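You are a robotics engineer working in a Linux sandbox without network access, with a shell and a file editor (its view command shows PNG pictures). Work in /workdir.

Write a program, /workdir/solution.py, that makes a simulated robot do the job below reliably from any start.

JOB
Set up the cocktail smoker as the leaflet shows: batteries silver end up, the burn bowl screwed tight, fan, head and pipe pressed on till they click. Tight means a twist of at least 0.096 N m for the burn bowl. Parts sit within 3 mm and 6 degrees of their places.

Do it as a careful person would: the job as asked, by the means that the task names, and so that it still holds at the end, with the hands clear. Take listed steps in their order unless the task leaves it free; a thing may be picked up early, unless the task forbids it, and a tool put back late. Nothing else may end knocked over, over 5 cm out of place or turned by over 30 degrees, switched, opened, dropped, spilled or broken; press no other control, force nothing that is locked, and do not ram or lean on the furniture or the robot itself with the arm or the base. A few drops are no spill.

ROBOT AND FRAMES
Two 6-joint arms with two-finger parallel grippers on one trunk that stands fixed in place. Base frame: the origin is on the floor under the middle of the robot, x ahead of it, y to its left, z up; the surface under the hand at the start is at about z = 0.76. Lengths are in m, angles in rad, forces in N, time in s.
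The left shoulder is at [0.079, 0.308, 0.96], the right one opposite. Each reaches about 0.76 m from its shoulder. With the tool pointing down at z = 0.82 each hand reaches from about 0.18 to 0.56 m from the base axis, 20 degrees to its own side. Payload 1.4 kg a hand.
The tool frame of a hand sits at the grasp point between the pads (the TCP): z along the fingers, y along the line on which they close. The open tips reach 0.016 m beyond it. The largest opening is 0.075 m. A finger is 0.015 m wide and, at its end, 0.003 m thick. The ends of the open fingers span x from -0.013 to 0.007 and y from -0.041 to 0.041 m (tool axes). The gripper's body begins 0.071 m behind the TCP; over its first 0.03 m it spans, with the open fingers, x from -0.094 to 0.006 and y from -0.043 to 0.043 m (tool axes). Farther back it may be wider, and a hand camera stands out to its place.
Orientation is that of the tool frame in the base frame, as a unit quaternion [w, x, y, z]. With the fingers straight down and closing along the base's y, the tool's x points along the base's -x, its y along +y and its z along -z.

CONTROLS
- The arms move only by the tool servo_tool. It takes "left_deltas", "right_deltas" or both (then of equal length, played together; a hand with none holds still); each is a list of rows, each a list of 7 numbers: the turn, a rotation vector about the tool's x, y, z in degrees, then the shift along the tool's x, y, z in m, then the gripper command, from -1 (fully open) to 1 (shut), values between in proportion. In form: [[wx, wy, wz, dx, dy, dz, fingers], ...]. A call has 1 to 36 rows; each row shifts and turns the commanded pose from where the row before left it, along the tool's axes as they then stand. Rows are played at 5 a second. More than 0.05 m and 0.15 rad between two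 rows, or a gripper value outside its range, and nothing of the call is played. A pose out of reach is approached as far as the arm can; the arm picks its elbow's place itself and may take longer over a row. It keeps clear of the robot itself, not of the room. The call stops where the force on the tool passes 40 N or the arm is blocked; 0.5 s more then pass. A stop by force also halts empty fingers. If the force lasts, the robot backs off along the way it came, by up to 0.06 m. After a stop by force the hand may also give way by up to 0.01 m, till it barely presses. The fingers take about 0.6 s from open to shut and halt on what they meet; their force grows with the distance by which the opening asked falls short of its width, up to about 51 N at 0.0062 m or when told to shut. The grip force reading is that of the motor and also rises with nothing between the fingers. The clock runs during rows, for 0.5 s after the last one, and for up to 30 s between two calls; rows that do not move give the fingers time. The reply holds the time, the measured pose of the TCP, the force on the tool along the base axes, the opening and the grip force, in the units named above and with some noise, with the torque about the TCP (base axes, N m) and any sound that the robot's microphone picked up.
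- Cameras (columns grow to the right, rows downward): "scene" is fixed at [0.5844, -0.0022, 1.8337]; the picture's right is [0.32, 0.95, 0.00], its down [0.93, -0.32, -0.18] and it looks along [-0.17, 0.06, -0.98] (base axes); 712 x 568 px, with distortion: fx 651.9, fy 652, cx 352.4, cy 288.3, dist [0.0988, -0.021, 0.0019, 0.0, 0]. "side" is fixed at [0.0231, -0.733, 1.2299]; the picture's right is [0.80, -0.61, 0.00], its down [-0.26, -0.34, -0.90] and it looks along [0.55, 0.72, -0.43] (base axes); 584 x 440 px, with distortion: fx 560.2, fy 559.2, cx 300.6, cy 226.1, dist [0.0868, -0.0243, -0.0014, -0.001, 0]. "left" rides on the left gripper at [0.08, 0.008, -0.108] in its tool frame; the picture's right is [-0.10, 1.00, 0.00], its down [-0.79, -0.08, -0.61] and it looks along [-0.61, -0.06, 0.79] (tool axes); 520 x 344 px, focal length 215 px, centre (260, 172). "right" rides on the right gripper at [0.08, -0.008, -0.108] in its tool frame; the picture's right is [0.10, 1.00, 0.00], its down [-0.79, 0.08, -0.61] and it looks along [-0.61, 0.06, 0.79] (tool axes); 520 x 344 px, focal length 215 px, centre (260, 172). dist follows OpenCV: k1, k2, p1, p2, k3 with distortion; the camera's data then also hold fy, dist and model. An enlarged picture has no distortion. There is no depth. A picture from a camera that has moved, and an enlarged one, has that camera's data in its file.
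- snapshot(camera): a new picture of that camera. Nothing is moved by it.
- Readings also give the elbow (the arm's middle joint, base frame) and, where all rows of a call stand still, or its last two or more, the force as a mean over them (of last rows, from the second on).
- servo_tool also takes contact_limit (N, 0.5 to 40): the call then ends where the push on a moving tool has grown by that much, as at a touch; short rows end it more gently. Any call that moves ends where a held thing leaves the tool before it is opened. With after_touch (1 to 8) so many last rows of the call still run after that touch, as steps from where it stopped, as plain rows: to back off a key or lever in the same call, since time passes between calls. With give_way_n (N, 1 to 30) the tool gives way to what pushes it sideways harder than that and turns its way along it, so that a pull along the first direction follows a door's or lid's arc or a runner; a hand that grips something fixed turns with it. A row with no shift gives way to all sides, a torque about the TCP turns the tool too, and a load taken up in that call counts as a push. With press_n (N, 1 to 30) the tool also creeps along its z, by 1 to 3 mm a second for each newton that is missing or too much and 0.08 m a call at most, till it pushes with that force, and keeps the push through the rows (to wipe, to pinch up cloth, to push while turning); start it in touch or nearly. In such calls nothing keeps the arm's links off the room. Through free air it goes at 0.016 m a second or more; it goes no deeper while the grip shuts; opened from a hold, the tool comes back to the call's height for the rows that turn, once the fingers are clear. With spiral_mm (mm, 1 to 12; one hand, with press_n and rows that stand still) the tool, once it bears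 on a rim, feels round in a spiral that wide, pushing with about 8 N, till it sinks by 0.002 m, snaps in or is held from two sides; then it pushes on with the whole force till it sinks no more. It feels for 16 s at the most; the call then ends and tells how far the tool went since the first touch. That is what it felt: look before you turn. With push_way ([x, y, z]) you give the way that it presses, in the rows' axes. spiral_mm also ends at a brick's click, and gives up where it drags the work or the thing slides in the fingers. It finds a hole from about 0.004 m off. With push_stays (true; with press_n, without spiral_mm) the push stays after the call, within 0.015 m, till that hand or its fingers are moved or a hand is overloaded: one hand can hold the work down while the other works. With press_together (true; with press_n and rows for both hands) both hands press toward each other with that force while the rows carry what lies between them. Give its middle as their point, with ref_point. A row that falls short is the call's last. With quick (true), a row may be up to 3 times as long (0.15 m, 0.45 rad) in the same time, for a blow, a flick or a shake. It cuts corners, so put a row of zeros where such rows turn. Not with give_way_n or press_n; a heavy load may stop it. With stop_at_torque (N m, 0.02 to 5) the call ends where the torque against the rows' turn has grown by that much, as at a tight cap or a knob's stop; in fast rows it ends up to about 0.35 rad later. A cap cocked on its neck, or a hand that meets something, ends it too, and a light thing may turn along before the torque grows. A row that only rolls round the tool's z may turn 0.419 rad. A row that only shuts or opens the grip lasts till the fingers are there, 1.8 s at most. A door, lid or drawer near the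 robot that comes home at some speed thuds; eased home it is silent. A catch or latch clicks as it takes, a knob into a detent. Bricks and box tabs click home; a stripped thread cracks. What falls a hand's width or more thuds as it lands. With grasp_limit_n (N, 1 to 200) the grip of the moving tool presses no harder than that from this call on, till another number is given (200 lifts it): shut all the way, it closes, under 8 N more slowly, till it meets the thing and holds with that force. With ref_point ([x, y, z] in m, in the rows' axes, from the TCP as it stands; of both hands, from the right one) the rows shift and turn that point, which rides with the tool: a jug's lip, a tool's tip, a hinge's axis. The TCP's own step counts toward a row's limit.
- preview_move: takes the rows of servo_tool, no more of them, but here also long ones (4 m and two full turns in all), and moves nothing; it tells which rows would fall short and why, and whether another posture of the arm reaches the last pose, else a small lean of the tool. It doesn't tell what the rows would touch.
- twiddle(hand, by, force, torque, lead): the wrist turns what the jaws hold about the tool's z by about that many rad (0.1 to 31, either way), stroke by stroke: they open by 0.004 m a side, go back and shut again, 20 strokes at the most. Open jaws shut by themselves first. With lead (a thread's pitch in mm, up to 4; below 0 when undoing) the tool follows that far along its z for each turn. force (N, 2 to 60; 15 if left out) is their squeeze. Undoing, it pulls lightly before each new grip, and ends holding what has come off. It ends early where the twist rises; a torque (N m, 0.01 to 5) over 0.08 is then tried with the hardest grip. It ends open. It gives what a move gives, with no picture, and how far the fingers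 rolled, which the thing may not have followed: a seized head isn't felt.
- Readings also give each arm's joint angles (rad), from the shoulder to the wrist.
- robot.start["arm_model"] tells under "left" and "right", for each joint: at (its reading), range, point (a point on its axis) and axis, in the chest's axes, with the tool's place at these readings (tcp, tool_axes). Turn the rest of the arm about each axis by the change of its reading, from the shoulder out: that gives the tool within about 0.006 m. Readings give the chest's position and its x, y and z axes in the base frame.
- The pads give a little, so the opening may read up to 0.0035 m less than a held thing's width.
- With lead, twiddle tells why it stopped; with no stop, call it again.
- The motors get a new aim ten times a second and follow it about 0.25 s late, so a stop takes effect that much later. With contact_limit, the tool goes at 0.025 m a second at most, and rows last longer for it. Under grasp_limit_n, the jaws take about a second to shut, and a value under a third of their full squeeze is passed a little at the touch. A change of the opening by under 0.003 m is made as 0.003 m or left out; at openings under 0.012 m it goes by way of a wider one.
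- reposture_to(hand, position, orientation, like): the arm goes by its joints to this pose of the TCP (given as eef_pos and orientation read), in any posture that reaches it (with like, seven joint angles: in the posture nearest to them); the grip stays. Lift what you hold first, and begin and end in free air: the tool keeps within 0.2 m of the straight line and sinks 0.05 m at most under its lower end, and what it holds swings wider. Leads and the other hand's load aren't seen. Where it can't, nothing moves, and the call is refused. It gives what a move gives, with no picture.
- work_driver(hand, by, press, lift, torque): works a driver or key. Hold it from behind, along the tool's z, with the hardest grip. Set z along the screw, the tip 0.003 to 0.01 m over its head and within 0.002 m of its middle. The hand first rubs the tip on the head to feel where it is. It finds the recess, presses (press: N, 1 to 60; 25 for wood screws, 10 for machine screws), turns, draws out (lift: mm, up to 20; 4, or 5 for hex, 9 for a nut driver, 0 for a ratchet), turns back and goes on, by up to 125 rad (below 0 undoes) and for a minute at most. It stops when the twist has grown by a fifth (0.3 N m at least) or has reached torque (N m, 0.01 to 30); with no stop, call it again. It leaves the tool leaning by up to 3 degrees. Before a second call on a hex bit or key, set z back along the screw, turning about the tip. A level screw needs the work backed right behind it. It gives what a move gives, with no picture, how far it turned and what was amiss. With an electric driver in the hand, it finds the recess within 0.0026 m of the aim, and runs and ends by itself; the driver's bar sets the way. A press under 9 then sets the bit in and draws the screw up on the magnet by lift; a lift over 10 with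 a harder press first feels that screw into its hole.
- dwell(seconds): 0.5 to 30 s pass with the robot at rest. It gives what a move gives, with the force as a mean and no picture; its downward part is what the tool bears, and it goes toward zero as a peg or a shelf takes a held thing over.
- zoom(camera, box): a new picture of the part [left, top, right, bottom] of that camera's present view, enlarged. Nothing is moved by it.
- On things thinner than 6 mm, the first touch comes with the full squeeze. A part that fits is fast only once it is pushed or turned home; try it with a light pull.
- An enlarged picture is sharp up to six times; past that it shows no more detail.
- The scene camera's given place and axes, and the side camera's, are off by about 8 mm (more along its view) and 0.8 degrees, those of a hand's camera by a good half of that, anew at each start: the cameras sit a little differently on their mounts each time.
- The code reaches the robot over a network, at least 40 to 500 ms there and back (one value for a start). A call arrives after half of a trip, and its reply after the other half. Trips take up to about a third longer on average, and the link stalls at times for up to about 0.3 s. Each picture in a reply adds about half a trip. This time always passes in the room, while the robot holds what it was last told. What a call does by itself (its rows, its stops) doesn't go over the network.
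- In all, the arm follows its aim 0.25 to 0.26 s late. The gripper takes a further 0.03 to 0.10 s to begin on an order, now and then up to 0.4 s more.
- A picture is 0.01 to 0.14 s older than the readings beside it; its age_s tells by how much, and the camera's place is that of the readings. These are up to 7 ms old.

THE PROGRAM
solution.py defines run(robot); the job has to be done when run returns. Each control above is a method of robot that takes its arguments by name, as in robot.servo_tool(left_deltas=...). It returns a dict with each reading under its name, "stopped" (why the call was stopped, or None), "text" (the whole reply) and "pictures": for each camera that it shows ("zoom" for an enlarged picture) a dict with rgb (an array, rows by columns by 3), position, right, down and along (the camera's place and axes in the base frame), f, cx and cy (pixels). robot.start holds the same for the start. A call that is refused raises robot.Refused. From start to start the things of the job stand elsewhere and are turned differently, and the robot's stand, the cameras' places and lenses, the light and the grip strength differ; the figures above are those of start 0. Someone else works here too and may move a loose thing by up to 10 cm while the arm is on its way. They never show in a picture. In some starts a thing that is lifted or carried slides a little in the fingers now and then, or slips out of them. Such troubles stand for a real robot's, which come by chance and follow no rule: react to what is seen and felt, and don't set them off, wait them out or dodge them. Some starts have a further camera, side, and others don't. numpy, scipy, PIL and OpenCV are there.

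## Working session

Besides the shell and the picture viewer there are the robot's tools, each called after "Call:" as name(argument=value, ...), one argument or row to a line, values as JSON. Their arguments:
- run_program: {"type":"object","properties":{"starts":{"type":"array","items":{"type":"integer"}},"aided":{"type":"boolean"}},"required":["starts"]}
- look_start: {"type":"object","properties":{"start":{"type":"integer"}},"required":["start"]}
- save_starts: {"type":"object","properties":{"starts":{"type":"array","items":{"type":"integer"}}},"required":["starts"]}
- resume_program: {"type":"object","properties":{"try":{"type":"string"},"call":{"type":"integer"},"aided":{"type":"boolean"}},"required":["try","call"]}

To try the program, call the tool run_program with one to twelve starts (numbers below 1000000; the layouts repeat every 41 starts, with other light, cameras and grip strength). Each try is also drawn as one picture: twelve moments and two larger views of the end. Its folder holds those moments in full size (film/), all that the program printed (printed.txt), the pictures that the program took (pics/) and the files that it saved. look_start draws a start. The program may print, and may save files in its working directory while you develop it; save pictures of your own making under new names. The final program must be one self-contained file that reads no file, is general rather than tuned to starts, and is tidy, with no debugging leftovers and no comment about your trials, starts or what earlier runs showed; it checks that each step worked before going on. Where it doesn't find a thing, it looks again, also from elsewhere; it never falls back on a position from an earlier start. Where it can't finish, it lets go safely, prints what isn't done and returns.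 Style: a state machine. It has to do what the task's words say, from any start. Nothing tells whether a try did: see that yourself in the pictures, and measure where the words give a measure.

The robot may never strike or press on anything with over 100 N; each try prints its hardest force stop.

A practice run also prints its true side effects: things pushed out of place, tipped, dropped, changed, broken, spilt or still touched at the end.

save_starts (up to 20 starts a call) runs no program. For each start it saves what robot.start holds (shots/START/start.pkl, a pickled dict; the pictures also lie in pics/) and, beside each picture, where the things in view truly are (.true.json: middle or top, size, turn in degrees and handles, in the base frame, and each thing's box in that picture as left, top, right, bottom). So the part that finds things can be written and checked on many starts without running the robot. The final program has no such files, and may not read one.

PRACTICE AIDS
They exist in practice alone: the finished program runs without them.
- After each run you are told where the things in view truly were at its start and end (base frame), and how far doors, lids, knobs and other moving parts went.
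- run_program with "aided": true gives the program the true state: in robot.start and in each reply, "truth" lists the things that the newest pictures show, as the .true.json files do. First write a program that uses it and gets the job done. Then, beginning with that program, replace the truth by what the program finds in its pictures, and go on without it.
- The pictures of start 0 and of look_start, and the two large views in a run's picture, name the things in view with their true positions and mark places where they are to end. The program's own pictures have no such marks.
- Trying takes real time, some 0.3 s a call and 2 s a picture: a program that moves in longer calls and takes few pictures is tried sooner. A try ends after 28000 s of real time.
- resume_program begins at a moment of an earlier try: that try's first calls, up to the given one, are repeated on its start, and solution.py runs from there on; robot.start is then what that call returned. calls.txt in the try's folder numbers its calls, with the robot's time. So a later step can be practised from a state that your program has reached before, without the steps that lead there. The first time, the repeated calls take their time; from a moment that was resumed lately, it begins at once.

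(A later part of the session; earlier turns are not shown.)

```bash
cd /workdir && cat src/job.py
```

```text
# ---------------------------------------------------------------- the job

TWIST = 0.16    # N m at which the bowl counts as tight, with room over the 0.096 that is asked for
HARDEST = 34    # N, short of the force that stops the arm


class State(Enum):
    CHOOSE = auto()
    FIND = auto()
    CALIBRATE = auto()
    APPROACH = auto()
    GRASP = auto()
    HAND_OVER = auto()
    CARRY = auto()
    ALIGN = auto()
    INSERT = auto()
    PRESS = auto()
    THREAD = auto()
    SCREW = auto()
    TIGHTEN = auto()
    RECENTRE = auto()
    RELEASE = auto()
    CHECK = auto()
    POKE = auto()
    LOST = auto()
    BACK_OFF = auto()
    SWAP = auto()
    PUT_DOWN = auto()
    GIVE_UP = auto()
    FINISH = auto()
    DONE = auto()


PATIENCE = {State.CHOOSE: 40, State.SCREW: 40, State.FIND: 8}    # visits to a state for one part


class Job:
    """The state machine. Each state is the method of its name, which returns the next state."""

    def __init__(self, robot):
        self.link = Link(robot)
        self.arms = self.link.arms
        self.room = Room(self.arms)
        self.sight = Sight(self.link, self.room)
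        self.places = self.room.places
        self.todo, self.untouched = list(PARTS), set(PARTS)
        self.arm, self.plan, self.arc, self.twists, self.calibrated = self.arms["right"], Plan(), (0, 0), 0, False
        self.visits, self.failed, self.misses, self.doubts = Counter(), [], [], {}

    def run(self, state=State.CHOOSE):
        while state is not State.DONE:
            self.visits[state] += 1
            if self.visits[state] > PATIENCE.get(state, 12):
                state = State.GIVE_UP
            elif self.arm.load and self.arm.width < self.part.width / 2 and state is not State.FINISH:
                state = State.LOST
            try:
                state = getattr(self, state.name.lower())()
            except Slipped:
                state = State.LOST
            except (Blocked, self.link.robot.Refused):
                state = State.BACK_OFF

    # ------------------------------------------------------------ what is known of the part in hand

    @property
    def name(self):
        return self.todo[0]

    @property
    def part(self):
        return PARTS[self.name]

    @property
    def shape(self):
        return SHAPES[self.name]

    @property
    def other(self):
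        return next(arm for arm in self.arms.values() if arm is not self.arm)

    @property
    def goal(self):
        return self.places[self.part.base] @ shift(*self.part.seat)

    @property
    def held(self):
        return self.arm.tool @ self.arm.hold

    @property
    def height(self):
        """How far the held part is over its seat, in millimetres."""
        return (self.held[2, 3] - self.goal[2, 3]) / MM

    @property
    def clicked(self):
        return self.link.heard.rfind("snap") > self.link.heard.rfind("pop")

    @property
    def missing(self):
        return [name for name in SEARCHES if name in self.todo and name not in (*self.places, self.arm.load)]

    def layouts(self, name):
        """The ways in which a thing may stand or lie, each with the poses of all that goes with it."""
        if name not in self.untouched:
            return [{name: rest} for rest in (UPRIGHT, *TUMBLED.get(name, ()))]
        for holder, seats in HOLDERS.items():
            if name in seats:
                return [{holder: UPRIGHT, **{rider: at for rider, at in seats.items() if rider in self.untouched}}]
        return [{name: UPRIGHT}]

    def relocate(self, change):
        """Corrects the place of the part, and of all that goes with it."""
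        self.places.update({name: change @ self.places[name] for name in self.layouts(self.name)[0]})

    def set_board(self, B):
        """Takes the board, with all that is on it, to stand at B."""
        self.places["board"] = on_ground(B, TABLE)
        self.places.setdefault("leaflet", self.places["board"])
        for name, part in PARTS.items():
            if name not in self.todo:
                self.places[name] = self.places[part.base] @ shift(*part.seat) @ shift(0, 0, -part.fall)

    def follow_board(self):
        """Takes the board's place from the working hand's camera, else from the other. Tells whether either sees it."""
        for arm in (self.arm, self.other):
            if self.sight.board_for(arm) is not None:
                self.set_board(self.sight.board_for(arm))
                return True
        return False

    def tool_for(self, P):
        """Tool pose that puts the held part at P; a round part may be turned in any way."""
        if not self.part.keyed:
            R = self.plan.put[:3, :3] @ self.arm.hold[:3, :3]
            P = pose(R if self.name == "ice" else rot(np.cross(R[:, 2], P[:3, 2])) @ R, P[:3, 3])
        return P @ inv(self.arm.hold)

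    def rise(self, T, P):
        """How far the tool at T has to draw back for its tips to pass over the part at P."""
        return apply(P, self.shape.points)[:, 2].max() - apply(T, TIP)[2] + 0.012

    def pivoted(self, *degrees):
        """The held part's pose, and its poses had it turned between the pads by each of these angles either way."""
        tool, axes = self.arm.tool, [self.arm.tool[:3, 1]] + [self.held[:3, 0]] * (self.name == "pipe")
        return [self.held] + [turned(self.held, rot(axis * way * angle), apply(tool, PAD))
                              for angle, way, axis in product(np.radians(degrees), (1, -1), axes)]

    def showing(self, T, P):
        """How much of the part at P the working hand's camera would see from the tool pose T."""
        view = self.sight.prospect(self.arm, T, (hand_shape(round(self.arm.opening)), T))
        return view.share(self.shape, P) if self.arm.slack(ik(self.arm.hand, T)) > 0.05 else 0

    def sighted(self, arm, name, guesses, reach, slack):
        """Where this hand's camera has a thing, or None."""
        view, rests = self.sight.look(arm, apply(guesses[0], SHAPES[name].points), reach), name in self.places
        glossy = name == "pipe" and rests and not upright(guesses[0])
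        fit = self.sight.locate([view.matte() if glossy else view], name, guesses, reach, slack, rests)
        return fit.pose if fit.support > 0.45 else None

    def turn_round(self, slack):
        """Tells whether the part, or its holder if it has one, is seen to face the other way, and puts its place right."""
        name = next(iter(self.layouts(self.name)[0]))
        P = self.places[name]
        reverse = P @ pose(rz(np.pi)) if self.part.keyed else turned(P, rz(np.pi), apply(P, self.shape.middle))
        seen = self.sighted(self.arm, name, [P, reverse], 0.02, slack)
        if seen is None or gap(seen, reverse)[1] > 1:
            return False
        self.relocate(reverse @ inv(P))
        return True

    def measure(self, *searches):
        """Where both hands' cameras have the part with respect to the board, or None.

        Each search is a list of guesses and a reach; they are made in turn until one fits well.
        """
        P, least = None, 0.42
        for guesses, reach in searches:
            fit = self.sight.locate(self.sight.views_of(self.name, guesses[0], reach), self.name, guesses, reach, 2)
            if fit.support > least:
                P, least = fit.pose, fit.support + 0.06
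            if fit.support > 0.57:
                break
        return P

    def offset(self):
        """Where the held part's foot is, in millimetres from its seat."""
        P = self.measure(([self.held], 0.004))
        return (inv(self.goal) @ (self.held if P is None else P))[:3, 3] / MM

    # ------------------------------------------------------------ moves that several states make

    def close_on(self, arm, T, P, deeper=0.0):
        """Brings the open fingers to the tool pose T and shuts them on the part at P. Tells whether they hold it.

        They go on by deeper, unless they meet the table first.
        """
        arm.glide(backed(T, 0.004), 0.3)
        arm.adrift |= not arm.settle(backed(T, 0.004), PAD, 1.5 * MM)
        arm.glide(backed(T, -deeper), 0.1)
        if gap(arm.tool, T)[0] > 0.0045 + deeper:
            return False
        arm.hold = inv(arm.tool) @ P
        arm.grip(0, self.part.squeeze)
        if -4 < arm.width - self.part.width < 2:
            return True
        arm.grip(self.part.width + 14)
        return False

    def let_go(self, P, by):
        """Opens the fingers by so many millimetres and draws them up off the part, which stays at P."""
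        arm, self.places[self.name] = self.arm, P
        arm.unload()
        arm.grip(self.part.width + by)
        if arm.width < arm.opening - 1.5:
            arm.grip(arm.width - 3)
        arm.glide(backed(arm.tool, self.rise(arm.tool, P)), 0.25)

    def bear_down(self, T, point, most):
        """Presses ever harder with a point of the tool until the part is home, as it is with the tool at T."""
        arm, force, start = self.arm, 0, self.arm.aimed
        give = arm.give(arm.joints, self.goal[:3, :3] @ [self.part.slant, 0, -1], point)
        while force < most and arm.play(start + np.outer(np.minimum(force + np.array([1, 2, 3, 4, 4, 4]), most), give)):
            force = min(force + 4, most)
            x, y, z = (arm.tool - T)[:3, 3] / MM
            home = self.clicked and "pop" not in self.link.heard if self.part.clicks else force > 4 and z < -0.1 * force
            if home or np.hypot(x, y) > 12:
                break
        arm.play(start + np.outer(np.linspace(0.8 * force, 0, int(force) // 4 + 2), give))
        arm.glide(moved(arm.tool, 0.002 * UP), 0.1)

    def round_bowl(self, start, end, height=0.5):
        """Joint angles that swing the hand round the bowl's axis from one angle to another."""
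        T, angles = self.tool_for(self.goal @ shift(0, 0, height)), np.linspace(start, end, int(abs(end - start) / 0.08) + 2)
        return [ik(self.arm.hand, turned(T, rz(angle), self.goal[:3, 3])) for angle in angles]

    def regrip(self, angle, squeeze):
        """Opens the fingers, swings them round the bowl and shuts them again. Tells whether they hold it."""
        arm = self.arm
        arm.grip(self.part.width + 10)
        path = self.round_bowl(yaw_of(arm.tool @ inv(self.tool_for(self.goal))), angle)
        if gap(arm.tool, fk(arm.hand, path[0]))[0] > 0.008:
            return False
        arm.follow([arm.joints, *path], 1.3)
        arm.grip(0, squeeze)
        return abs(arm.width - self.part.width) < 2.5

    # ------------------------------------------------------------ states

    def choose(self):
        if not self.todo:
            return State.FINISH
        if "board" not in self.places or self.calibrated and self.name in self.missing:
            return State.FIND
        if not self.calibrated:
            return State.CALIBRATE
        if not self.arm.load:
            return State.APPROACH
        if self.plan.taker is self.other:
            return State.HAND_OVER
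        if self.plan.put is None:
            return State.SWAP if self.plan.taker else State.PUT_DOWN
        return State.CARRY

    def find(self):
        """Looks for all that is missing or doubtful, from one place after another, asking less of each later view."""
        shunned = [p for p, q in combinations(self.misses, 2) if np.linalg.norm(p - q) < 0.02]
        for count, view in enumerate(self.sight.overviews(self.arm)):
            if "board" not in self.places and self.sight.register(view):
                self.set_board(self.places["board"])
            for name in SEARCHES:
                if name in (*self.missing, *self.doubts):
                    self.doubts[name] = self.sight.survey(view, self.layouts(name), shunned, self.doubts.get(name, 0))
            self.doubts = {name: margin for name, margin in self.doubts.items() if 0 < margin < 0.25 - 0.04 * count}
            if "board" in self.places and not (self.calibrated and (self.missing or self.doubts)):
                return State.CHOOSE
        hopeless = ("board" not in self.places or self.name in self.missing) and not self.misses
        self.misses = []
        return State.GIVE_UP if hopeless else State.CHOOSE

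    def calibrate(self):
        """Calibrates the arms and the scene camera on the board; all else is then looked for anew."""
        self.doubts.clear()
        for arm in self.arms.values():
            if not self.sight.calibrate(arm):
                self.places.clear()
                return State.FIND
            self.room.park(arm)
        for name in set(self.places) - {"board", "leaflet"}:
            del self.places[name]
        self.sight.calibrate_scene()
        self.calibrated = True
        return State.FIND

    def approach(self):
        """Plans the grips, and finds the part exactly on the way down to it."""
        self.plan = Planner(self.room, self.name, self.goal, self.failed).best()
        P, pick, untouched = self.places[self.name], self.plan.pick, self.name in self.untouched
        if self.plan.cost == np.inf:
            return State.LOST
        self.arm = arm = self.plan.arm
        if gap(self.other.tool, pick)[0] < 0.25:
            self.room.park(self.other)
        arm.opening, lies, slack = min(self.part.width + 18, OPEN), abs(P[2, 2]) < 0.7, 0.7 if untouched else 4
        starts = [backed(pick, self.rise(pick, P) + up) for up in (0.025, 0.055, 0.085, 0.115)]
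        self.room.travel(arm, max(starts, key=lambda T: min(self.showing(T, P), 0.6)))
        if (lies or untouched and self.part.keyed) and self.turn_round(slack):
            return State.APPROACH
        for reach in (0.02, 0.005):
            middle, seen = apply(P, self.shape.middle), self.sighted(arm, self.name, [P], reach, slack)
            if seen is None or untouched and abs(apply(seen, self.shape.middle)[2] - middle[2]) > 0.013:
                self.failed.append(pick)
                return State.LOST
            yaw, slide = yaw_of(seen @ inv(P)), apply(seen, self.shape.middle) - middle
            change = moved(turned(UPRIGHT, rz(yaw * (lies or self.part.keyed)), middle), slide)
            self.relocate(change)
            self.places[self.name] = P = moved(turned(P, rz(yaw), middle), slide)
            pick = change @ pick
            if reach > 0.01:
                arm.glide(backed(pick, self.rise(pick, P)), 0.5)
            if self.showing(arm.tool, P) < 0.45:
                break
        self.plan = self.plan._replace(pick=pick)
        return State.GRASP

    def grasp(self):
        arm, P = self.arm, self.places[self.name]
        self.untouched.discard(self.name)
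        if not self.close_on(arm, self.plan.pick, P, 0 if upright(P) else 0.004):
            self.failed.append(self.plan.pick)
            arm.glide(backed(arm.tool, self.rise(arm.tool, P)), 0.3)
            return State.APPROACH
        arm.load, arm.bare = self.name, arm.sag
        del self.places[self.name]
        T = moved(arm.tool, 0.03 * UP)
        arm.glide(T, 0.25)
        arm.weigh(T)
        return State.CHOOSE

    def hand_over(self):
        """Holds the part out, and has the other hand find it and take it."""
        giver, taker, G, again = self.arm, self.plan.taker, self.plan.grip, self.visits[State.HAND_OVER] % 2 == 0
        self.room.park(taker)
        self.room.travel(giver, self.plan.meeting @ inv(giver.hold))
        taker.opening, guesses = self.part.width + 14, self.pivoted(*(7, 16, 28, 40)[:4 if again else 2])
        for reach, back in ((0.035, 45) if again else (0.02, 60), (0.006, 30)):
            self.room.travel(taker, guesses[0] @ G @ shift(0, 0, -back), 0.015)
            guesses = [self.sighted(taker, self.name, guesses, reach, 3)]
            if guesses[0] is None:
                return State.PUT_DOWN if again else State.HAND_OVER
        P = guesses[0]
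        giver.hold = inv(giver.tool) @ P
        if not self.close_on(taker, P @ G, P):
            taker.glide(taker.tool @ shift(0, 0, -40), 0.3)
            return State.HAND_OVER if self.visits[State.HAND_OVER] % 4 else State.PUT_DOWN
        giver.unload()
        self.arm, taker.load, taker.bare = taker, self.name, taker.sag
        giver.grip(self.part.width + 14)
        giver.glide(giver.tool @ shift(0, 0, -50), 0.3)
        return State.CHOOSE

    def carry(self):
        """Puts the free hand where its camera sees the part's place from the side, and brings the part over it."""
        watcher, part = self.other, self.part
        tools = [self.tool_for(self.goal @ shift(0, 0, height)) for height in (part.sink + part.over, part.sink / 2)]
        T = self.sight.post(watcher, self.arm, tools, 0.15 if self.visits[State.CARRY] == 1 else -1)
        if T is None:
            self.room.park(watcher)
        elif gap(watcher.tool, T)[0] > 0.001 or watcher.opening < OPEN:
            watcher.opening = OPEN
            self.room.travel(watcher, T)
        self.room.travel(self.arm, tools[0])
        self.sight.boards.clear()
        return State.ALIGN

    def align(self):
        """Measures the held part against the board, and corrects until it hangs just over its entry.

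        If it has met the entry's edge more than once, it is tried a little to one side after another.
        """
        arm, was = self.arm, self.places["board"]
        if not self.follow_board():
            del self.places["board"]
            return State.FIND
        if gap(was, self.places["board"])[0] > 0.02:
            return State.CARRY
        tries = self.visits[State.INSERT]
        entry = self.goal @ shift(*rz(2.4 * tries) @ [np.clip(tries - 1, 0, 2) / 2, 0, self.part.sink + 7])
        for turn in range(5):
            P = self.measure(*[([self.held], 0.005), (self.pivoted(7), 0.01), (self.pivoted(16, 28), 0.02)][turn == 0:])
            if P is None:
                return State.CARRY if self.visits[State.CARRY] % 2 else State.PUT_DOWN
            arm.hold = inv(arm.tool) @ P
            T = self.tool_for(entry)
            if arm.slack(ik(arm.hand, T)) < 0.05:
                return State.SWAP if self.name == "pipe" else State.PUT_DOWN
            near = np.linalg.norm((P - entry)[:2, 3]) < (0.25 + 0.14 * self.part.play + 0.2 * turn) * MM
            if turn and near and gap(arm.tool, T)[1] < 0.01 * self.part.play:
                break
            if gap(arm.tool, T)[0] > 0.005:
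                arm.glide(T, 0.3)
            if not arm.settle(T, arm.hold[:3, 3], 0.8 * MM):
                arm.glide(moved(T, 0.012 * UP), 0.3)
        return State.INSERT

    def insert(self):
        """Lowers the part until it bears lightly, and lifts it again if it has met the entry's edge."""
        arm, part = self.arm, self.part
        arm.lower((self.height - max(part.sink - 6.5, 0)) * MM, 0.012, 0 if part.fall else 2)
        self.sight.boards.clear()
        if self.name == "bowl":
            return State.THREAD
        deep = part.sink > 10
        if part.sink and self.height > max(part.sink - (5 if deep else 2.5), 3):
            x, y, z = self.offset()
            if z > part.sink - 3 if deep else z > part.sink - 2 and np.hypot(x, y) > 0.4 * self.visits[State.INSERT]:
                arm.glide(moved(arm.tool, 0.012 * UP), 0.2)
                return State.ALIGN
        if part.sink > 6.5:
            arm.glide(self.tool_for(self.goal), 0.12)
        return State.PRESS if part.push else State.RELEASE

    def press(self):
        """Presses the held part home. The pipe, which fingertips would slide off, is set anew if it hasn't clicked."""
        self.bear_down(self.tool_for(self.goal), PAD, self.part.push)
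        if self.name == "pipe" and not self.clicked and self.visits[State.PRESS] < 3:
            self.arm.glide(self.tool_for(self.goal @ shift(0, 0, self.part.sink + 12)), 0.12)
            return State.ALIGN
        return State.RELEASE

    def thread(self):
        """Turns the bowl, bearing down lightly, so that its thread catches."""
        arm, gauge = self.arm, self.room.gauge(self.arm, self.part.width + 10)

        def free(angle):
            q = self.round_bowl(angle, angle)[0]
            return arm.slack(q) > 0.12 and gauge(fk(arm.hand, q)) > 0.003

        self.arc = [[0.2 * way, *takewhile(free, way * np.arange(0.3, 0.95, 0.1))][-1] for way in (1, -1)]
        arm.follow([arm.joints, *self.round_bowl(-0.1, self.arc[1], 5)], 0.6, force=2)
        if self.offset()[2] > 6.5:
            arm.follow(self.round_bowl(self.arc[1], 0, 8), 0.8)
            arm.glide(moved(arm.tool, 0.012 * UP), 0.2)
            return State.ALIGN
        self.places[self.name] = self.goal
        arm.unload()
        return State.SCREW

    def screw(self):
        """One long stroke, with a grip so light that it slips before the thread can strip."""
        if not self.regrip(self.arc[0], 18):
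            return State.RECENTRE
        return State.SCREW if self.arm.follow(self.round_bowl(*self.arc), 1.1, stop_at_torque=0.1) else State.TIGHTEN

    def tighten(self):
        """One short, firmer stroke. The bowl is tight once three in a row have met the twist."""
        angle = min(self.arc[0], 0.3)
        if not self.regrip(angle, 26):
            return State.RECENTRE
        self.arm.follow(self.round_bowl(angle, angle - 0.5), 0.8, stop_at_torque=TWIST)
        self.twists = self.twists + 1 if "torque" in (self.link.readings["stopped"] or "") else 0
        return (State.SCREW, State.TIGHTEN, State.TIGHTEN, State.RELEASE)[self.twists]

    def recentre(self):
        """Lifts the open fingers off the bowl and sets them round it anew."""
        arm, self.twists = self.arm, 0
        arm.grip(self.part.width + 18)
        arm.glide(moved(arm.tool, 0.025 * UP), 0.3)
        arm.glide(moved(self.tool_for(self.goal), 0.03 * UP), 0.6)
        self.follow_board()
        arm.glide(self.tool_for(self.goal), 0.3)
        return State.SCREW

    def release(self):
        self.let_go(self.goal, 4 if self.part.fall else 8)
        return State.CHECK

    def check(self):
        """Measures the part in its place. If it stands proud it is pressed again; if it is askew it is set anew."""
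        part = self.part
        self.arm.grip(OPEN)
        self.sight.boards.clear()
        seat = self.goal @ shift(0, 0, -part.fall)
        P = self.measure(([seat], 0.008))
        if P is None:
            askew = [seat @ shift(0, 0, part.sink) @ pose(rot(0.3 * axis)) for axis in (0 * UP, *circle(1, 6)[0])]
            P = seat if self.clicked else self.measure((askew, 0.02))
        if P is None:
            return State.LOST
        x, y, z = (inv(seat) @ P)[:3, 3] / MM
        askew = np.hypot(x, y) > part.play + 1 or P[2, 2] < np.cos(0.09) and self.name != "ice"
        if self.name == "bowl":
            if z > part.play:
                return State.RECENTRE
        elif not self.clicked and (askew or z > (part.sink + 0.5 if part.crown else part.play)):
            self.places[self.name] = P
            return State.APPROACH
        elif part.crown and (z > part.play or part.clicks and not self.clicked and self.visits[State.POKE] < 3):
            return State.POKE
        if self.name == "head":
            self.sight.landmark = HEADED_BOARD
        self.places[self.todo.pop(0)] = seat
        self.visits, self.failed, self.misses, self.link.heard = Counter(), [], [], ""
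        return State.CHOOSE

    def poke(self):
        """Presses the part home with the tips of the shut fingers."""
        arm, part = self.arm, self.part
        self.follow_board()
        self.places[self.name] = self.goal
        crown = apply(self.goal, np.array(part.crown) * MM)
        tilts = np.radians(np.arange(10, 56, 5))
        tools = np.array([pose(tool_axes(bearing(arm.hand, crown), tilt), crown) @ pose(p=-TIP) for tilt in tilts])
        T = tools[(strain(arm, tools, 0.02) + 5 * tilts).argmin()]
        arm.opening = 0.0
        self.room.travel(arm, moved(T, 0.03 * UP), 0.01)
        arm.glide(moved(T, 0.01 * UP), 0.3)
        arm.settle(moved(T, 0.01 * UP), TIP, MM)
        arm.lower(0.008, 0.012, 2)
        self.bear_down(T, TIP, HARDEST if part.push > 10 else 10)
        arm.glide(moved(arm.tool, 0.03 * UP), 0.3)
        return State.CHECK

    def lost(self):
        """The part isn't where it was thought to be, or has left the fingers."""
        arm, layout = self.arm, self.layouts(self.name)[0]
        if arm.load:
            arm.unload()
            arm.glide(moved(arm.tool, 0.03 * UP), 0.5)
        if self.name in self.places:
            self.misses.append(apply(self.places[self.name], self.shape.middle))
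        if len(self.misses) > 1:
            self.untouched.discard(self.name)
        for name in layout if self.name in self.untouched else [self.name]:
            self.places.pop(name, None)
        return State.FIND

    def back_off(self):
        """An arm was stopped on its way, so the things on the table are looked for anew, and other grips are tried."""
        for arm in self.arms.values():
            arm.glide(moved(arm.tool, 0.03 * UP + 0.03 * unit(shoulder(arm.hand) - arm.tool[:3, 3])), 0.4)
        if self.arm.load and self.visits[State.BACK_OFF] % 2 == 0:
            return State.PUT_DOWN
        if self.plan.arm:
            self.failed.append(self.plan.pick)
        for name in self.untouched & set(self.todo):
            for member in self.layouts(name)[0]:
                self.places.pop(member, None)
        return State.FIND

    def swap(self):
        """The part sits so in the fingers that this hand can't put it in place, so the other hand is to take it."""
        self.plan = Planner(self.room, self.name, self.goal, []).swapped(self.arm, self.other)
        return State.CHOOSE

    def put_down(self):
        """Sets the held part on a free spot of the table, from where it can be gripped afresh."""
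        self.room.park(self.other)
        arm, bodies, width = self.arm, self.room.bodies(self.arm).values(), round(self.part.width + 10)
        rests = [UPRIGHT] * (self.name != "pipe") + TUMBLED.get(self.name, [])
        radius = np.linalg.norm(self.shape.box[1, :2])
        spots, rim = corners(np.arange(0.36 + radius, 0.6, 0.03), np.arange(-0.36, 0.37, 0.04), [TABLE]), circle(radius, 12)[0]
        rooms = [min(self.room.clearance(np.vstack([rim, rim / 2]) + spot + 0.008 * UP, bodies), 0.045)
                 - 0.05 * np.linalg.norm(spot - arm.tool[:3, 3]) for spot in spots]
        spots = spots[np.argsort(rooms)[::-max(self.visits[State.PUT_DOWN], 1)][:8]]
        places = np.array([pose(rz(yaw), spot) @ rest for spot, yaw, rest in product(spots, HEADINGS, rests)])
        drops = np.maximum(0.006 - headroom(hand_skin(width), places @ inv(arm.hold)), 0)
        tools = moved(places @ inv(arm.hold), drops[:, None] * UP)
        costs = strain(arm, tools, 0.03, self.room.gauge(arm, width)) + 300 * drops - 5 * places[:, 2, 2]
        best = costs.argmin()
        if costs[best] == np.inf:
            raise Blocked
        self.room.travel(arm, moved(tools[best], 0.02 * UP))
        arm.lower(arm.tool[2, 3] - tools[best, 2, 3], 0.02, 2)
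        self.let_go(places[best], 10)
        arm.glide(arm.tool @ shift(0, 0, -40), 0.25)
        return State.CHOOSE

    def give_up(self):
        if self.arm.load:
            with suppress(Slipped, Blocked, self.link.robot.Refused):
                self.put_down()
        return State.FINISH

    def finish(self):
        for arm in (self.arm, self.other):
            with suppress(Slipped, Blocked, self.link.robot.Refused):
                if not arm.load and arm.opening == 0:
                    arm.grip(arm.width + 10)
                    arm.glide(backed(arm.tool, 0.03), 0.3)
                self.room.park(arm)
        print("Not done: " + ", ".join(self.todo) if self.todo else "The smoker is set up.")
        return State.DONE


def run(robot):
    Job(robot).run()
```

```bash
cd /workdir && cat src/head.py src/geom.py src/arm.py src/room.py
```

```text
"""Sets up the cocktail smoker in the order of its leaflet.

Things are found by fitting edge models to the pictures. The board serves as the target on which both
arms and their cameras are calibrated, and every part is lined up by two cameras before it goes in.
"""
import re
from collections import Counter, namedtuple
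from contextlib import suppress
from copy import copy
from dataclasses import dataclass
from enum import Enum, auto
from functools import cached_property, lru_cache
from itertools import combinations, permutations, product, takewhile

import cv2
import numpy as np
from scipy import ndimage
from scipy.optimize import least_squares
from scipy.spatial import ConvexHull
from scipy.spatial.transform import Rotation

MM = 0.001
TABLE = 0.76
UP = np.array([0.0, 0.0, 1.0])
SIDE = {"left": 1.0, "right": -1.0}


# ---------------------------------------------------------------- poses

def unit(v):
    v = np.asarray(v, float)
    return v / np.maximum(np.linalg.norm(v, axis=-1, keepdims=True), 1e-12)


def dots(a, b):
    return (a * b).sum(-1)


def rot(v):
    return Rotation.from_rotvec(v).as_matrix()


def rotvec(R):
    return Rotation.from_matrix(R).as_rotvec()


def rx(a):
    c, s = np.cos(a), np.sin(a)
    return np.array([[1, 0, 0], [0, c, -s], [0, s, c]])


def ry(a):
    c, s = np.cos(a), np.sin(a)
    return np.array([[c, 0, s], [0, 1, 0], [-s, 0, c]])


def rz(a):
    c, s = np.cos(a), np.sin(a)
    return np.array([[c, -s, 0], [s, c, 0], [0, 0, 1]])


def pose(R=np.eye(3), p=(0, 0, 0)):
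    T = np.eye(4)
    T[:3, :3], T[:3, 3] = R, p
    return T


def shift(x, y, z):
    """Pose from a shift in millimetres."""
    return pose(p=np.array([x, y, z]) * MM)


def inv(T):
    return pose(T[:3, :3].T, -T[:3, :3].T @ T[:3, 3])


def apply(T, p):
    return np.asarray(p) @ T[:3, :3].T + T[:3, 3]


def moved(T, by):
    T = T.copy()
    T[..., :3, 3] += by
    return T


def turned(T, R, about):
    return pose(R, about - R @ about) @ T


def between(A, B, part):
    turn = rotvec(B[:3, :3] @ A[:3, :3].T)
    return pose(rot(turn * part) @ A[:3, :3], A[:3, 3] + (B[:3, 3] - A[:3, 3]) * part)


def gap(A, B):
    """Distance and angle between two poses."""
    return np.linalg.norm(A[:3, 3] - B[:3, 3]), np.linalg.norm(rotvec(A[:3, :3].T @ B[:3, :3]))


def yaw_of(T):
    return np.arctan2(T[1, 0] - T[0, 1], T[0, 0] + T[1, 1])


def twist(x):
    """Pose from a turn (first three) and a shift (last three)."""
    return pose(rot(x[:3]), x[3:])


def untwist(T):
    return np.r_[rotvec(T[:3, :3]), T[:3, 3]]


def adjoint(T):
    """Takes a twist in the axes of T to the axes in which T is given."""
    R = T[:3, :3]
    return np.block([[R, np.zeros((3, 3))], [np.cross(T[:3, 3], R.T).T, R]])


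def spread(turn, slide):
    """Covariance of a twist from deviations in degrees and millimetres."""
    return np.diag(np.r_[np.radians(np.broadcast_to(turn, 3)), np.broadcast_to(slide, 3) * MM] ** 2)


# ---------------------------------------------------------------- one arm

STIFFNESS = np.array([80.0, 80.0, 80.0, 14.0, 10.0, 10.0])
FRICTION = np.array([5.0, 14.0, 6.5, 4.0, 5.5, 4.5]) * 1e-3
OPEN = 75.0
PAD, TIP = np.array([[-2, 0, 8], [5.5, 0, 16]]) * MM
EASING = (1, 1, 0.6, 0.4, 0.28, 0.18, 0.11, 0.06, 0.03, 0, 0)


class Slipped(Exception):
    """A held part has left the fingers."""


class Blocked(Exception):
    """An arm has met something on its way."""


class Link:
    """The robot, its latest readings, what it has heard, and its arms."""

    def __init__(self, robot):
        self.robot, self.readings, self.heard = robot, robot.start, ""
        self.arms = {hand: Arm(self, hand) for hand in SIDE}


class Eye:
    """One of the robot's cameras."""

    def __init__(self, link, name):
        self.link, self.name = link, name
        picture = link.robot.start["pictures"][name]
        self.mount, self.frame = camera_pose(picture), np.array(picture["rgb"].shape[1::-1])
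        self.f, self.centre = picture["f"], np.array([picture["cx"], picture["cy"]])

    @property
    def camera(self):
        return self.mount

    def picture(self, box=None):
        if box is None:
            return self.link.robot.snapshot(camera=self.name)["pictures"][self.name]
        return self.link.robot.zoom(camera=self.name, box=[float(v) for v in box])["pictures"]["zoom"]


class Arm(Eye):
    """One arm. Joint angles and poses are the true ones: the readings corrected by the calibration.

    A joint comes to rest short of its aim by its friction, and off it by its sag; aims allow for both.
    """

    def __init__(self, link, hand):
        super().__init__(link, hand)
        self.hand = hand
        self.command, self.aimed, self.opening = self.read_pose(), ik(hand, self.read_pose()), OPEN
        self.offsets, self.sag, self.bare, self.way = np.zeros((4, 6))
        self.mount = self.given_mount = inv(self.read_pose()) @ self.mount
        self.load, self.hold, self.adrift = None, np.eye(4), False

    def read(self, name):
        return self.link.readings[f"{self.hand}_{name}"]

    def read_pose(self):
        w, x, y, z = self.read("orientation")
        return pose(Rotation.from_quat([x, y, z, w]).as_matrix(), self.read("eef_pos"))

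    @property
    def joints(self):
        return ik(self.hand, self.read_pose()) + self.offsets

    @property
    def tool(self):
        return fk(self.hand, self.joints)

    @property
    def camera(self):
        return self.tool @ self.mount

    @property
    def width(self):
        return self.read("grip_width") / MM

    def slack(self, q):
        """How far the joints are from their nearest limit, in rad; 0.08 m of reach to spare count as one."""
        read = q - self.offsets
        spare = (UPPER + FORE) * (1 - np.cos(np.maximum(np.minimum(q, read)[..., 2] - FORE_BEND, 0) / 2))
        return np.minimum(np.minimum(read - Q_MIN, Q_MAX - read).min(-1), spare / 0.08)

    def aim(self, q):
        """The aim at which the joints rest at q."""
        return q - self.offsets + self.sag + self.way * FRICTION

    def give(self, q, push, point=PAD):
        """How far the aim has to lie beyond the joints q for a point of the tool to exert the force push."""
        lever = fk(self.hand, q)[:3, :3] @ point
        return jacobian(self.hand, q).T @ np.r_[push, np.cross(lever, push)] / STIFFNESS

    def play(self, aims, **options):
        """Sends joint aims as rows, rounded as the robot takes them. Tells whether all of them were played."""
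        commands, rows = [self.command], []
        for aim in aims:
            start, end = commands[-1], fk(self.hand, np.clip(aim, Q_MIN + 0.02, Q_MAX - 0.01))
            far, turn = gap(start, end)
            count = int(max(far / 0.045, turn / 0.14)) + 1
            for k in range(count):
                step = untwist(inv(commands[-1]) @ between(start, end, (k + 1) / count))
                turn, slide = np.round(np.degrees(step[:3]), 2), np.round(step[3:], 4)
                rows.append([*turn.tolist(), *slide.tolist(), float(1 - 2 * self.opening / OPEN)])
                commands.append(commands[-1] @ pose(rot(np.radians(turn)), slide))
        for first in range(0, len(rows), 36):
            reply = self.link.robot.servo_tool(**{self.hand + "_deltas": rows[first:first + 36]}, **options)
            self.link.readings = reply
            self.link.heard += " ".join(line for line in reply["text"].splitlines() if line.startswith("heard"))
            short = re.search(r"out of reach.*?row (\d+)", reply["text"])
            if reply["stopped"]:
                for arm in self.link.arms.values():
                    arm.halt(arm.read_pose(), False)
                if self.load and "left the tool" in reply["stopped"]:
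                    raise Slipped
                return False
            if short:
                last, missed = commands[first + int(short[1]) - 1:][:2]
                self.halt(last if gap(last, missed)[0] < 0.008 else self.read_pose(), True)
                return False
        self.command, self.aimed = commands[-1], aims[-1]
        return True

    def halt(self, command, adrift):
        """Takes note of the pose that is commanded after a call has ended early; a stop holds both arms where they are."""
        self.command, self.aimed, self.way, self.adrift = command, ik(self.hand, command), np.zeros(6), adrift

    def anchor(self):
        """If the commanded pose has become unsure, it follows from the readings after a free move."""
        if self.adrift:
            self.aimed, self.adrift = self.aim(self.joints), False
            self.command = fk(self.hand, self.aimed)

    def follow(self, path, pace=1.0, force=0.0, **options):
        """Goes through the joint angles in path, easing in and out; pace 1 is 0.15 m or 0.5 rad a second."""
        path = np.array(path)
        tools = [fk(self.hand, q) for q in path]
        steps = [max(gap(a, b)[0] / 0.03, gap(a, b)[1] / 0.1, 1e-6) / pace for a, b in zip(tools, tools[1:])]
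        length = np.r_[0, np.cumsum(steps)]
        count = int(length[-1]) + 3
        done = np.cumsum(np.minimum(np.minimum(np.arange(count) + 1, count - np.arange(count)), 2.5))
        points = np.array([np.interp(np.r_[0, done] / done[-1] * length[-1], length, joint) for joint in path.T]).T
        aims, turning = [], points[0].copy()
        for q in points[1:]:
            goes = np.abs(q - turning) > 0.001
            self.way = np.where(goes, np.sign(q - turning), self.way)
            turning = np.where(goes, q, turning)
            aims.append(self.aim(q) + self.give(q, -force * UP))
        return self.play(aims + aims[-1:], **options)

    def line(self, start, end):
        far, turn = gap(start, end)
        return [ik(self.hand, between(start, end, part)) for part in np.linspace(0, 1, int(max(far / 0.01, turn / 0.05)) + 2)]

    def glide(self, T, pace=1.0, **options):
        """Takes the tool to T in a straight line."""
        return self.follow(self.line(self.tool, T), pace, **options)

    def settle(self, T, point, within):
        """Brings a point of the tool to where T puts it, with every joint's friction taken up for going on down."""
        goal, sag = ik(self.hand, T), self.sag
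        trend = ik(self.hand, moved(T, -0.01 * UP)) - goal
        self.way = np.where(np.abs(trend) > 0.002, np.sign(trend), np.where(self.way == 0, 1, self.way))
        back, miss = self.way * (2 * FRICTION + 0.006), np.inf
        for turn in range(5):
            self.play([self.aim(goal) - back * part for part in EASING])
            last, miss = miss, np.linalg.norm((apply(T, point) - apply(self.tool, point)) * [1, 1, 0.4])
            self.sag = self.sag + np.clip(goal - self.joints, -0.012, 0.012) * np.clip(miss / 0.004, 0.3, 0.9)
            if miss < within or turn > 1 and miss > max(0.003, 0.8 * last):
                break
        if miss > 0.003:
            self.sag = sag
        return miss <= 0.003

    def lower(self, by, speed, force=0.0):
        """Goes straight down from where it is, at speed in m a second, and ends bearing down with force."""
        start, aim = self.tool, self.aimed - self.aim(self.joints)
        depths = np.linspace(0, by, int(by / speed / 0.2) + 2)[1:]
        steps = [(ik(self.hand, moved(start, -depth * UP)), 0.0) for depth in depths]
        steps += [(steps[-1][0], force * part) for part in (0.5, 1, 1, 1)]
        return self.play([aim + self.aim(q) + self.give(q, -load * UP) for q, load in steps])

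    def weigh(self, T):
        """Allows for the weight of a load that has just been lifted to T."""
        if T[2, 3] - self.tool[2, 3] > 0.003:
            self.sag = self.sag + 0.8 * np.clip(ik(self.hand, T) - self.joints, -0.04, 0.04) * [0, 1, 1, 1, 1, 0]

    def unload(self):
        """Takes the load to be borne elsewhere, and aims at where the arm is, so that it won't spring when it lets go."""
        self.load, self.sag, self.way = None, self.bare, np.zeros(6)
        self.aimed = self.aim(self.joints)

    def grip(self, opening, force=200.0):
        """Sets the fingers' opening in millimetres, with no more squeeze than force."""
        self.opening = float(np.clip(opening, 0, OPEN))
        return self.play([self.aimed] * 3, grasp_limit_n=float(force))


# ---------------------------------------------------------------- keeping clear

FAR = 0.06
DETOURS = ((0, 0, 0), (0.04, 0, 0), (0.08, 0, 0), (0.08, 0.05, 0), (0.02, 0, 0.08), (0.12, 0.03, 0), (0.12, 0.09, 0),
           (0.08, 0.03, 0.1), (0.17, 0.07, 0), (0.22, 0.12, 0))    # up, toward the shoulder, to the arm's own side


def skin(block, step):
    """Points over the faces of a block that is given by its eight corners."""
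    block = block.reshape(2, 2, 2, 3)
    sizes = [np.linalg.norm(np.diff(block, axis=k), axis=-1).max() for k in range(3)]
    grid = np.array(list(product(*[np.linspace(0, 1, int(size / step) + 2) for size in sizes])))
    grid = grid[((grid == 0) | (grid == 1)).any(1)]
    return np.einsum("ni,nj,nk,ijkd->nd", *np.stack([1 - grid, grid], -1).transpose(1, 0, 2), block)


@lru_cache(None)
def hand_skin(width):
    return np.vstack([skin(block, np.clip(4 - block[:, 2].max() / 6, 4, 14)) for block in hand_blocks(width)]) * MM


def headroom(points, tools):
    """How far the points of a hand are from coming too near the table, at a tool pose or at each of several."""
    return (tools[..., 2, :3] @ points.T + tools[..., 2, 3:] - TABLE + np.clip(points[:, 2], -0.01, 0.012)).min(-1)


class Room:
    """Where the things stand, and ways for the hands among them."""

    def __init__(self, arms):
        self.arms, self.places = arms, {}

    def standing(self):
        return {name: (SHAPES[name], T) for name, T in {"fixtures": UPRIGHT, **self.places}.items()}

    def bodies(self, but=None):
        """Shapes and poses of the standing things, and of the hands and their loads save for the arm but."""
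        found = self.standing()
        for arm in self.arms.values():
            if arm is not but:
                found[arm.hand] = hand_shape(round(max(arm.width, 0))), arm.tool
                if arm.load:
                    found[arm.load] = SHAPES[arm.load], arm.tool @ arm.hold
        return found

    def ground(self, point):
        """Height of what lies under a point: one of the wooden plates, or the table."""
        for name, top in (("board", DECK), ("rack", RACK_TOP), ("stand", RACK_TOP)):
            if name in self.places and (np.abs(apply(inv(self.places[name]), point)[:2]) < SHAPES[name].box[1, :2]).all():
                return TABLE + top * MM
        return TABLE

    @staticmethod
    def clearance(points, bodies):
        least = FAR
        for shape, T in bodies:
            least = shape.distance(apply(inv(T), points), least)
        return least

    def gauge(self, arm, width, ignore=()):
        """A function that tells how near this hand, at a tool pose, comes to anything; its tips may touch the table."""
        bodies, points = [body for name, body in self.bodies(arm).items() if name not in ignore], hand_skin(round(width))
        return lambda T: min(self.clearance(apply(T, points), bodies), headroom(points, T))

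    def route(self, arm, goal, margin):
        """Joint angles from here to goal: the shortest way that keeps the margin, else the clearest."""
        points = hand_skin(round(max(arm.width, 0) if arm.load else arm.opening))
        if arm.load:
            points = np.vstack([points, apply(arm.hold, SHAPES[arm.load].points)])
        bodies = list(self.bodies(arm).values())

        def room_at(T):
            return min(self.clearance(apply(T, points), bodies), apply(T, points)[:, 2].min() - TABLE)

        def waypoint(q, lift, back, aside):
            T = fk(arm.hand, q)
            inward = unit((shoulder(arm.hand) - T[:3, 3]) * [1, 1, 0]) * min(back, max(T[0, 3] - 0.3, 0))
            T = moved(T, inward + [0, aside * SIDE[arm.hand], max(min(end[2, 3] for end in ends) + lift - T[2, 3], 0)])
            return np.clip(ik(arm.hand, T), np.minimum(Q_MIN + arm.offsets + [0.1, 0.1, 0.5, 0.1, 0.1, 0.1], q),
                           np.maximum(Q_MAX + arm.offsets - 0.08, q))

        ends = [fk(arm.hand, q) for q in (arm.joints, goal)]
        tight = [(T, room_at(T) - 0.002) for T in ends]
        routes = []
        for detour in DETOURS:
            stops = [arm.joints, waypoint(arm.joints, *detour), waypoint(goal, *detour), goal]
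            path = np.vstack([np.linspace(a, b, int(np.abs(b - a).max() / 0.04) + 2) for a, b in zip(stops, stops[1:])])
            spare = min(room_at(T) - min(margin, *(room + 0.2 * gap(T, end)[0] for end, room in tight))
                        for T in (fk(arm.hand, q) for q in path))
            if spare >= 0:
                return path
            routes.append((spare - 0.03 * sum(detour), path))
        return max(routes, key=lambda route: route[0])[1]

    def travel(self, arm, T, margin=0.03):
        if not arm.follow(self.route(arm, ik(arm.hand, T), margin), 0.8 if arm.load else 1.2):
            raise Blocked
        arm.anchor()

    def hover(self, arm, x, y, z, tilt):
        """Takes the hand to a place in the air on its own side, facing away from its shoulder."""
        spot = np.array([x, y * SIDE[arm.hand], z])
        T = pose(tool_axes(bearing(arm.hand, spot), tilt), spot)
        if gap(arm.tool, T)[0] > 0.02:
            self.travel(arm, T, 0.04)

    def park(self, arm):
        self.hover(arm, 0.2, 0.44, 1.08, 0.55)
```

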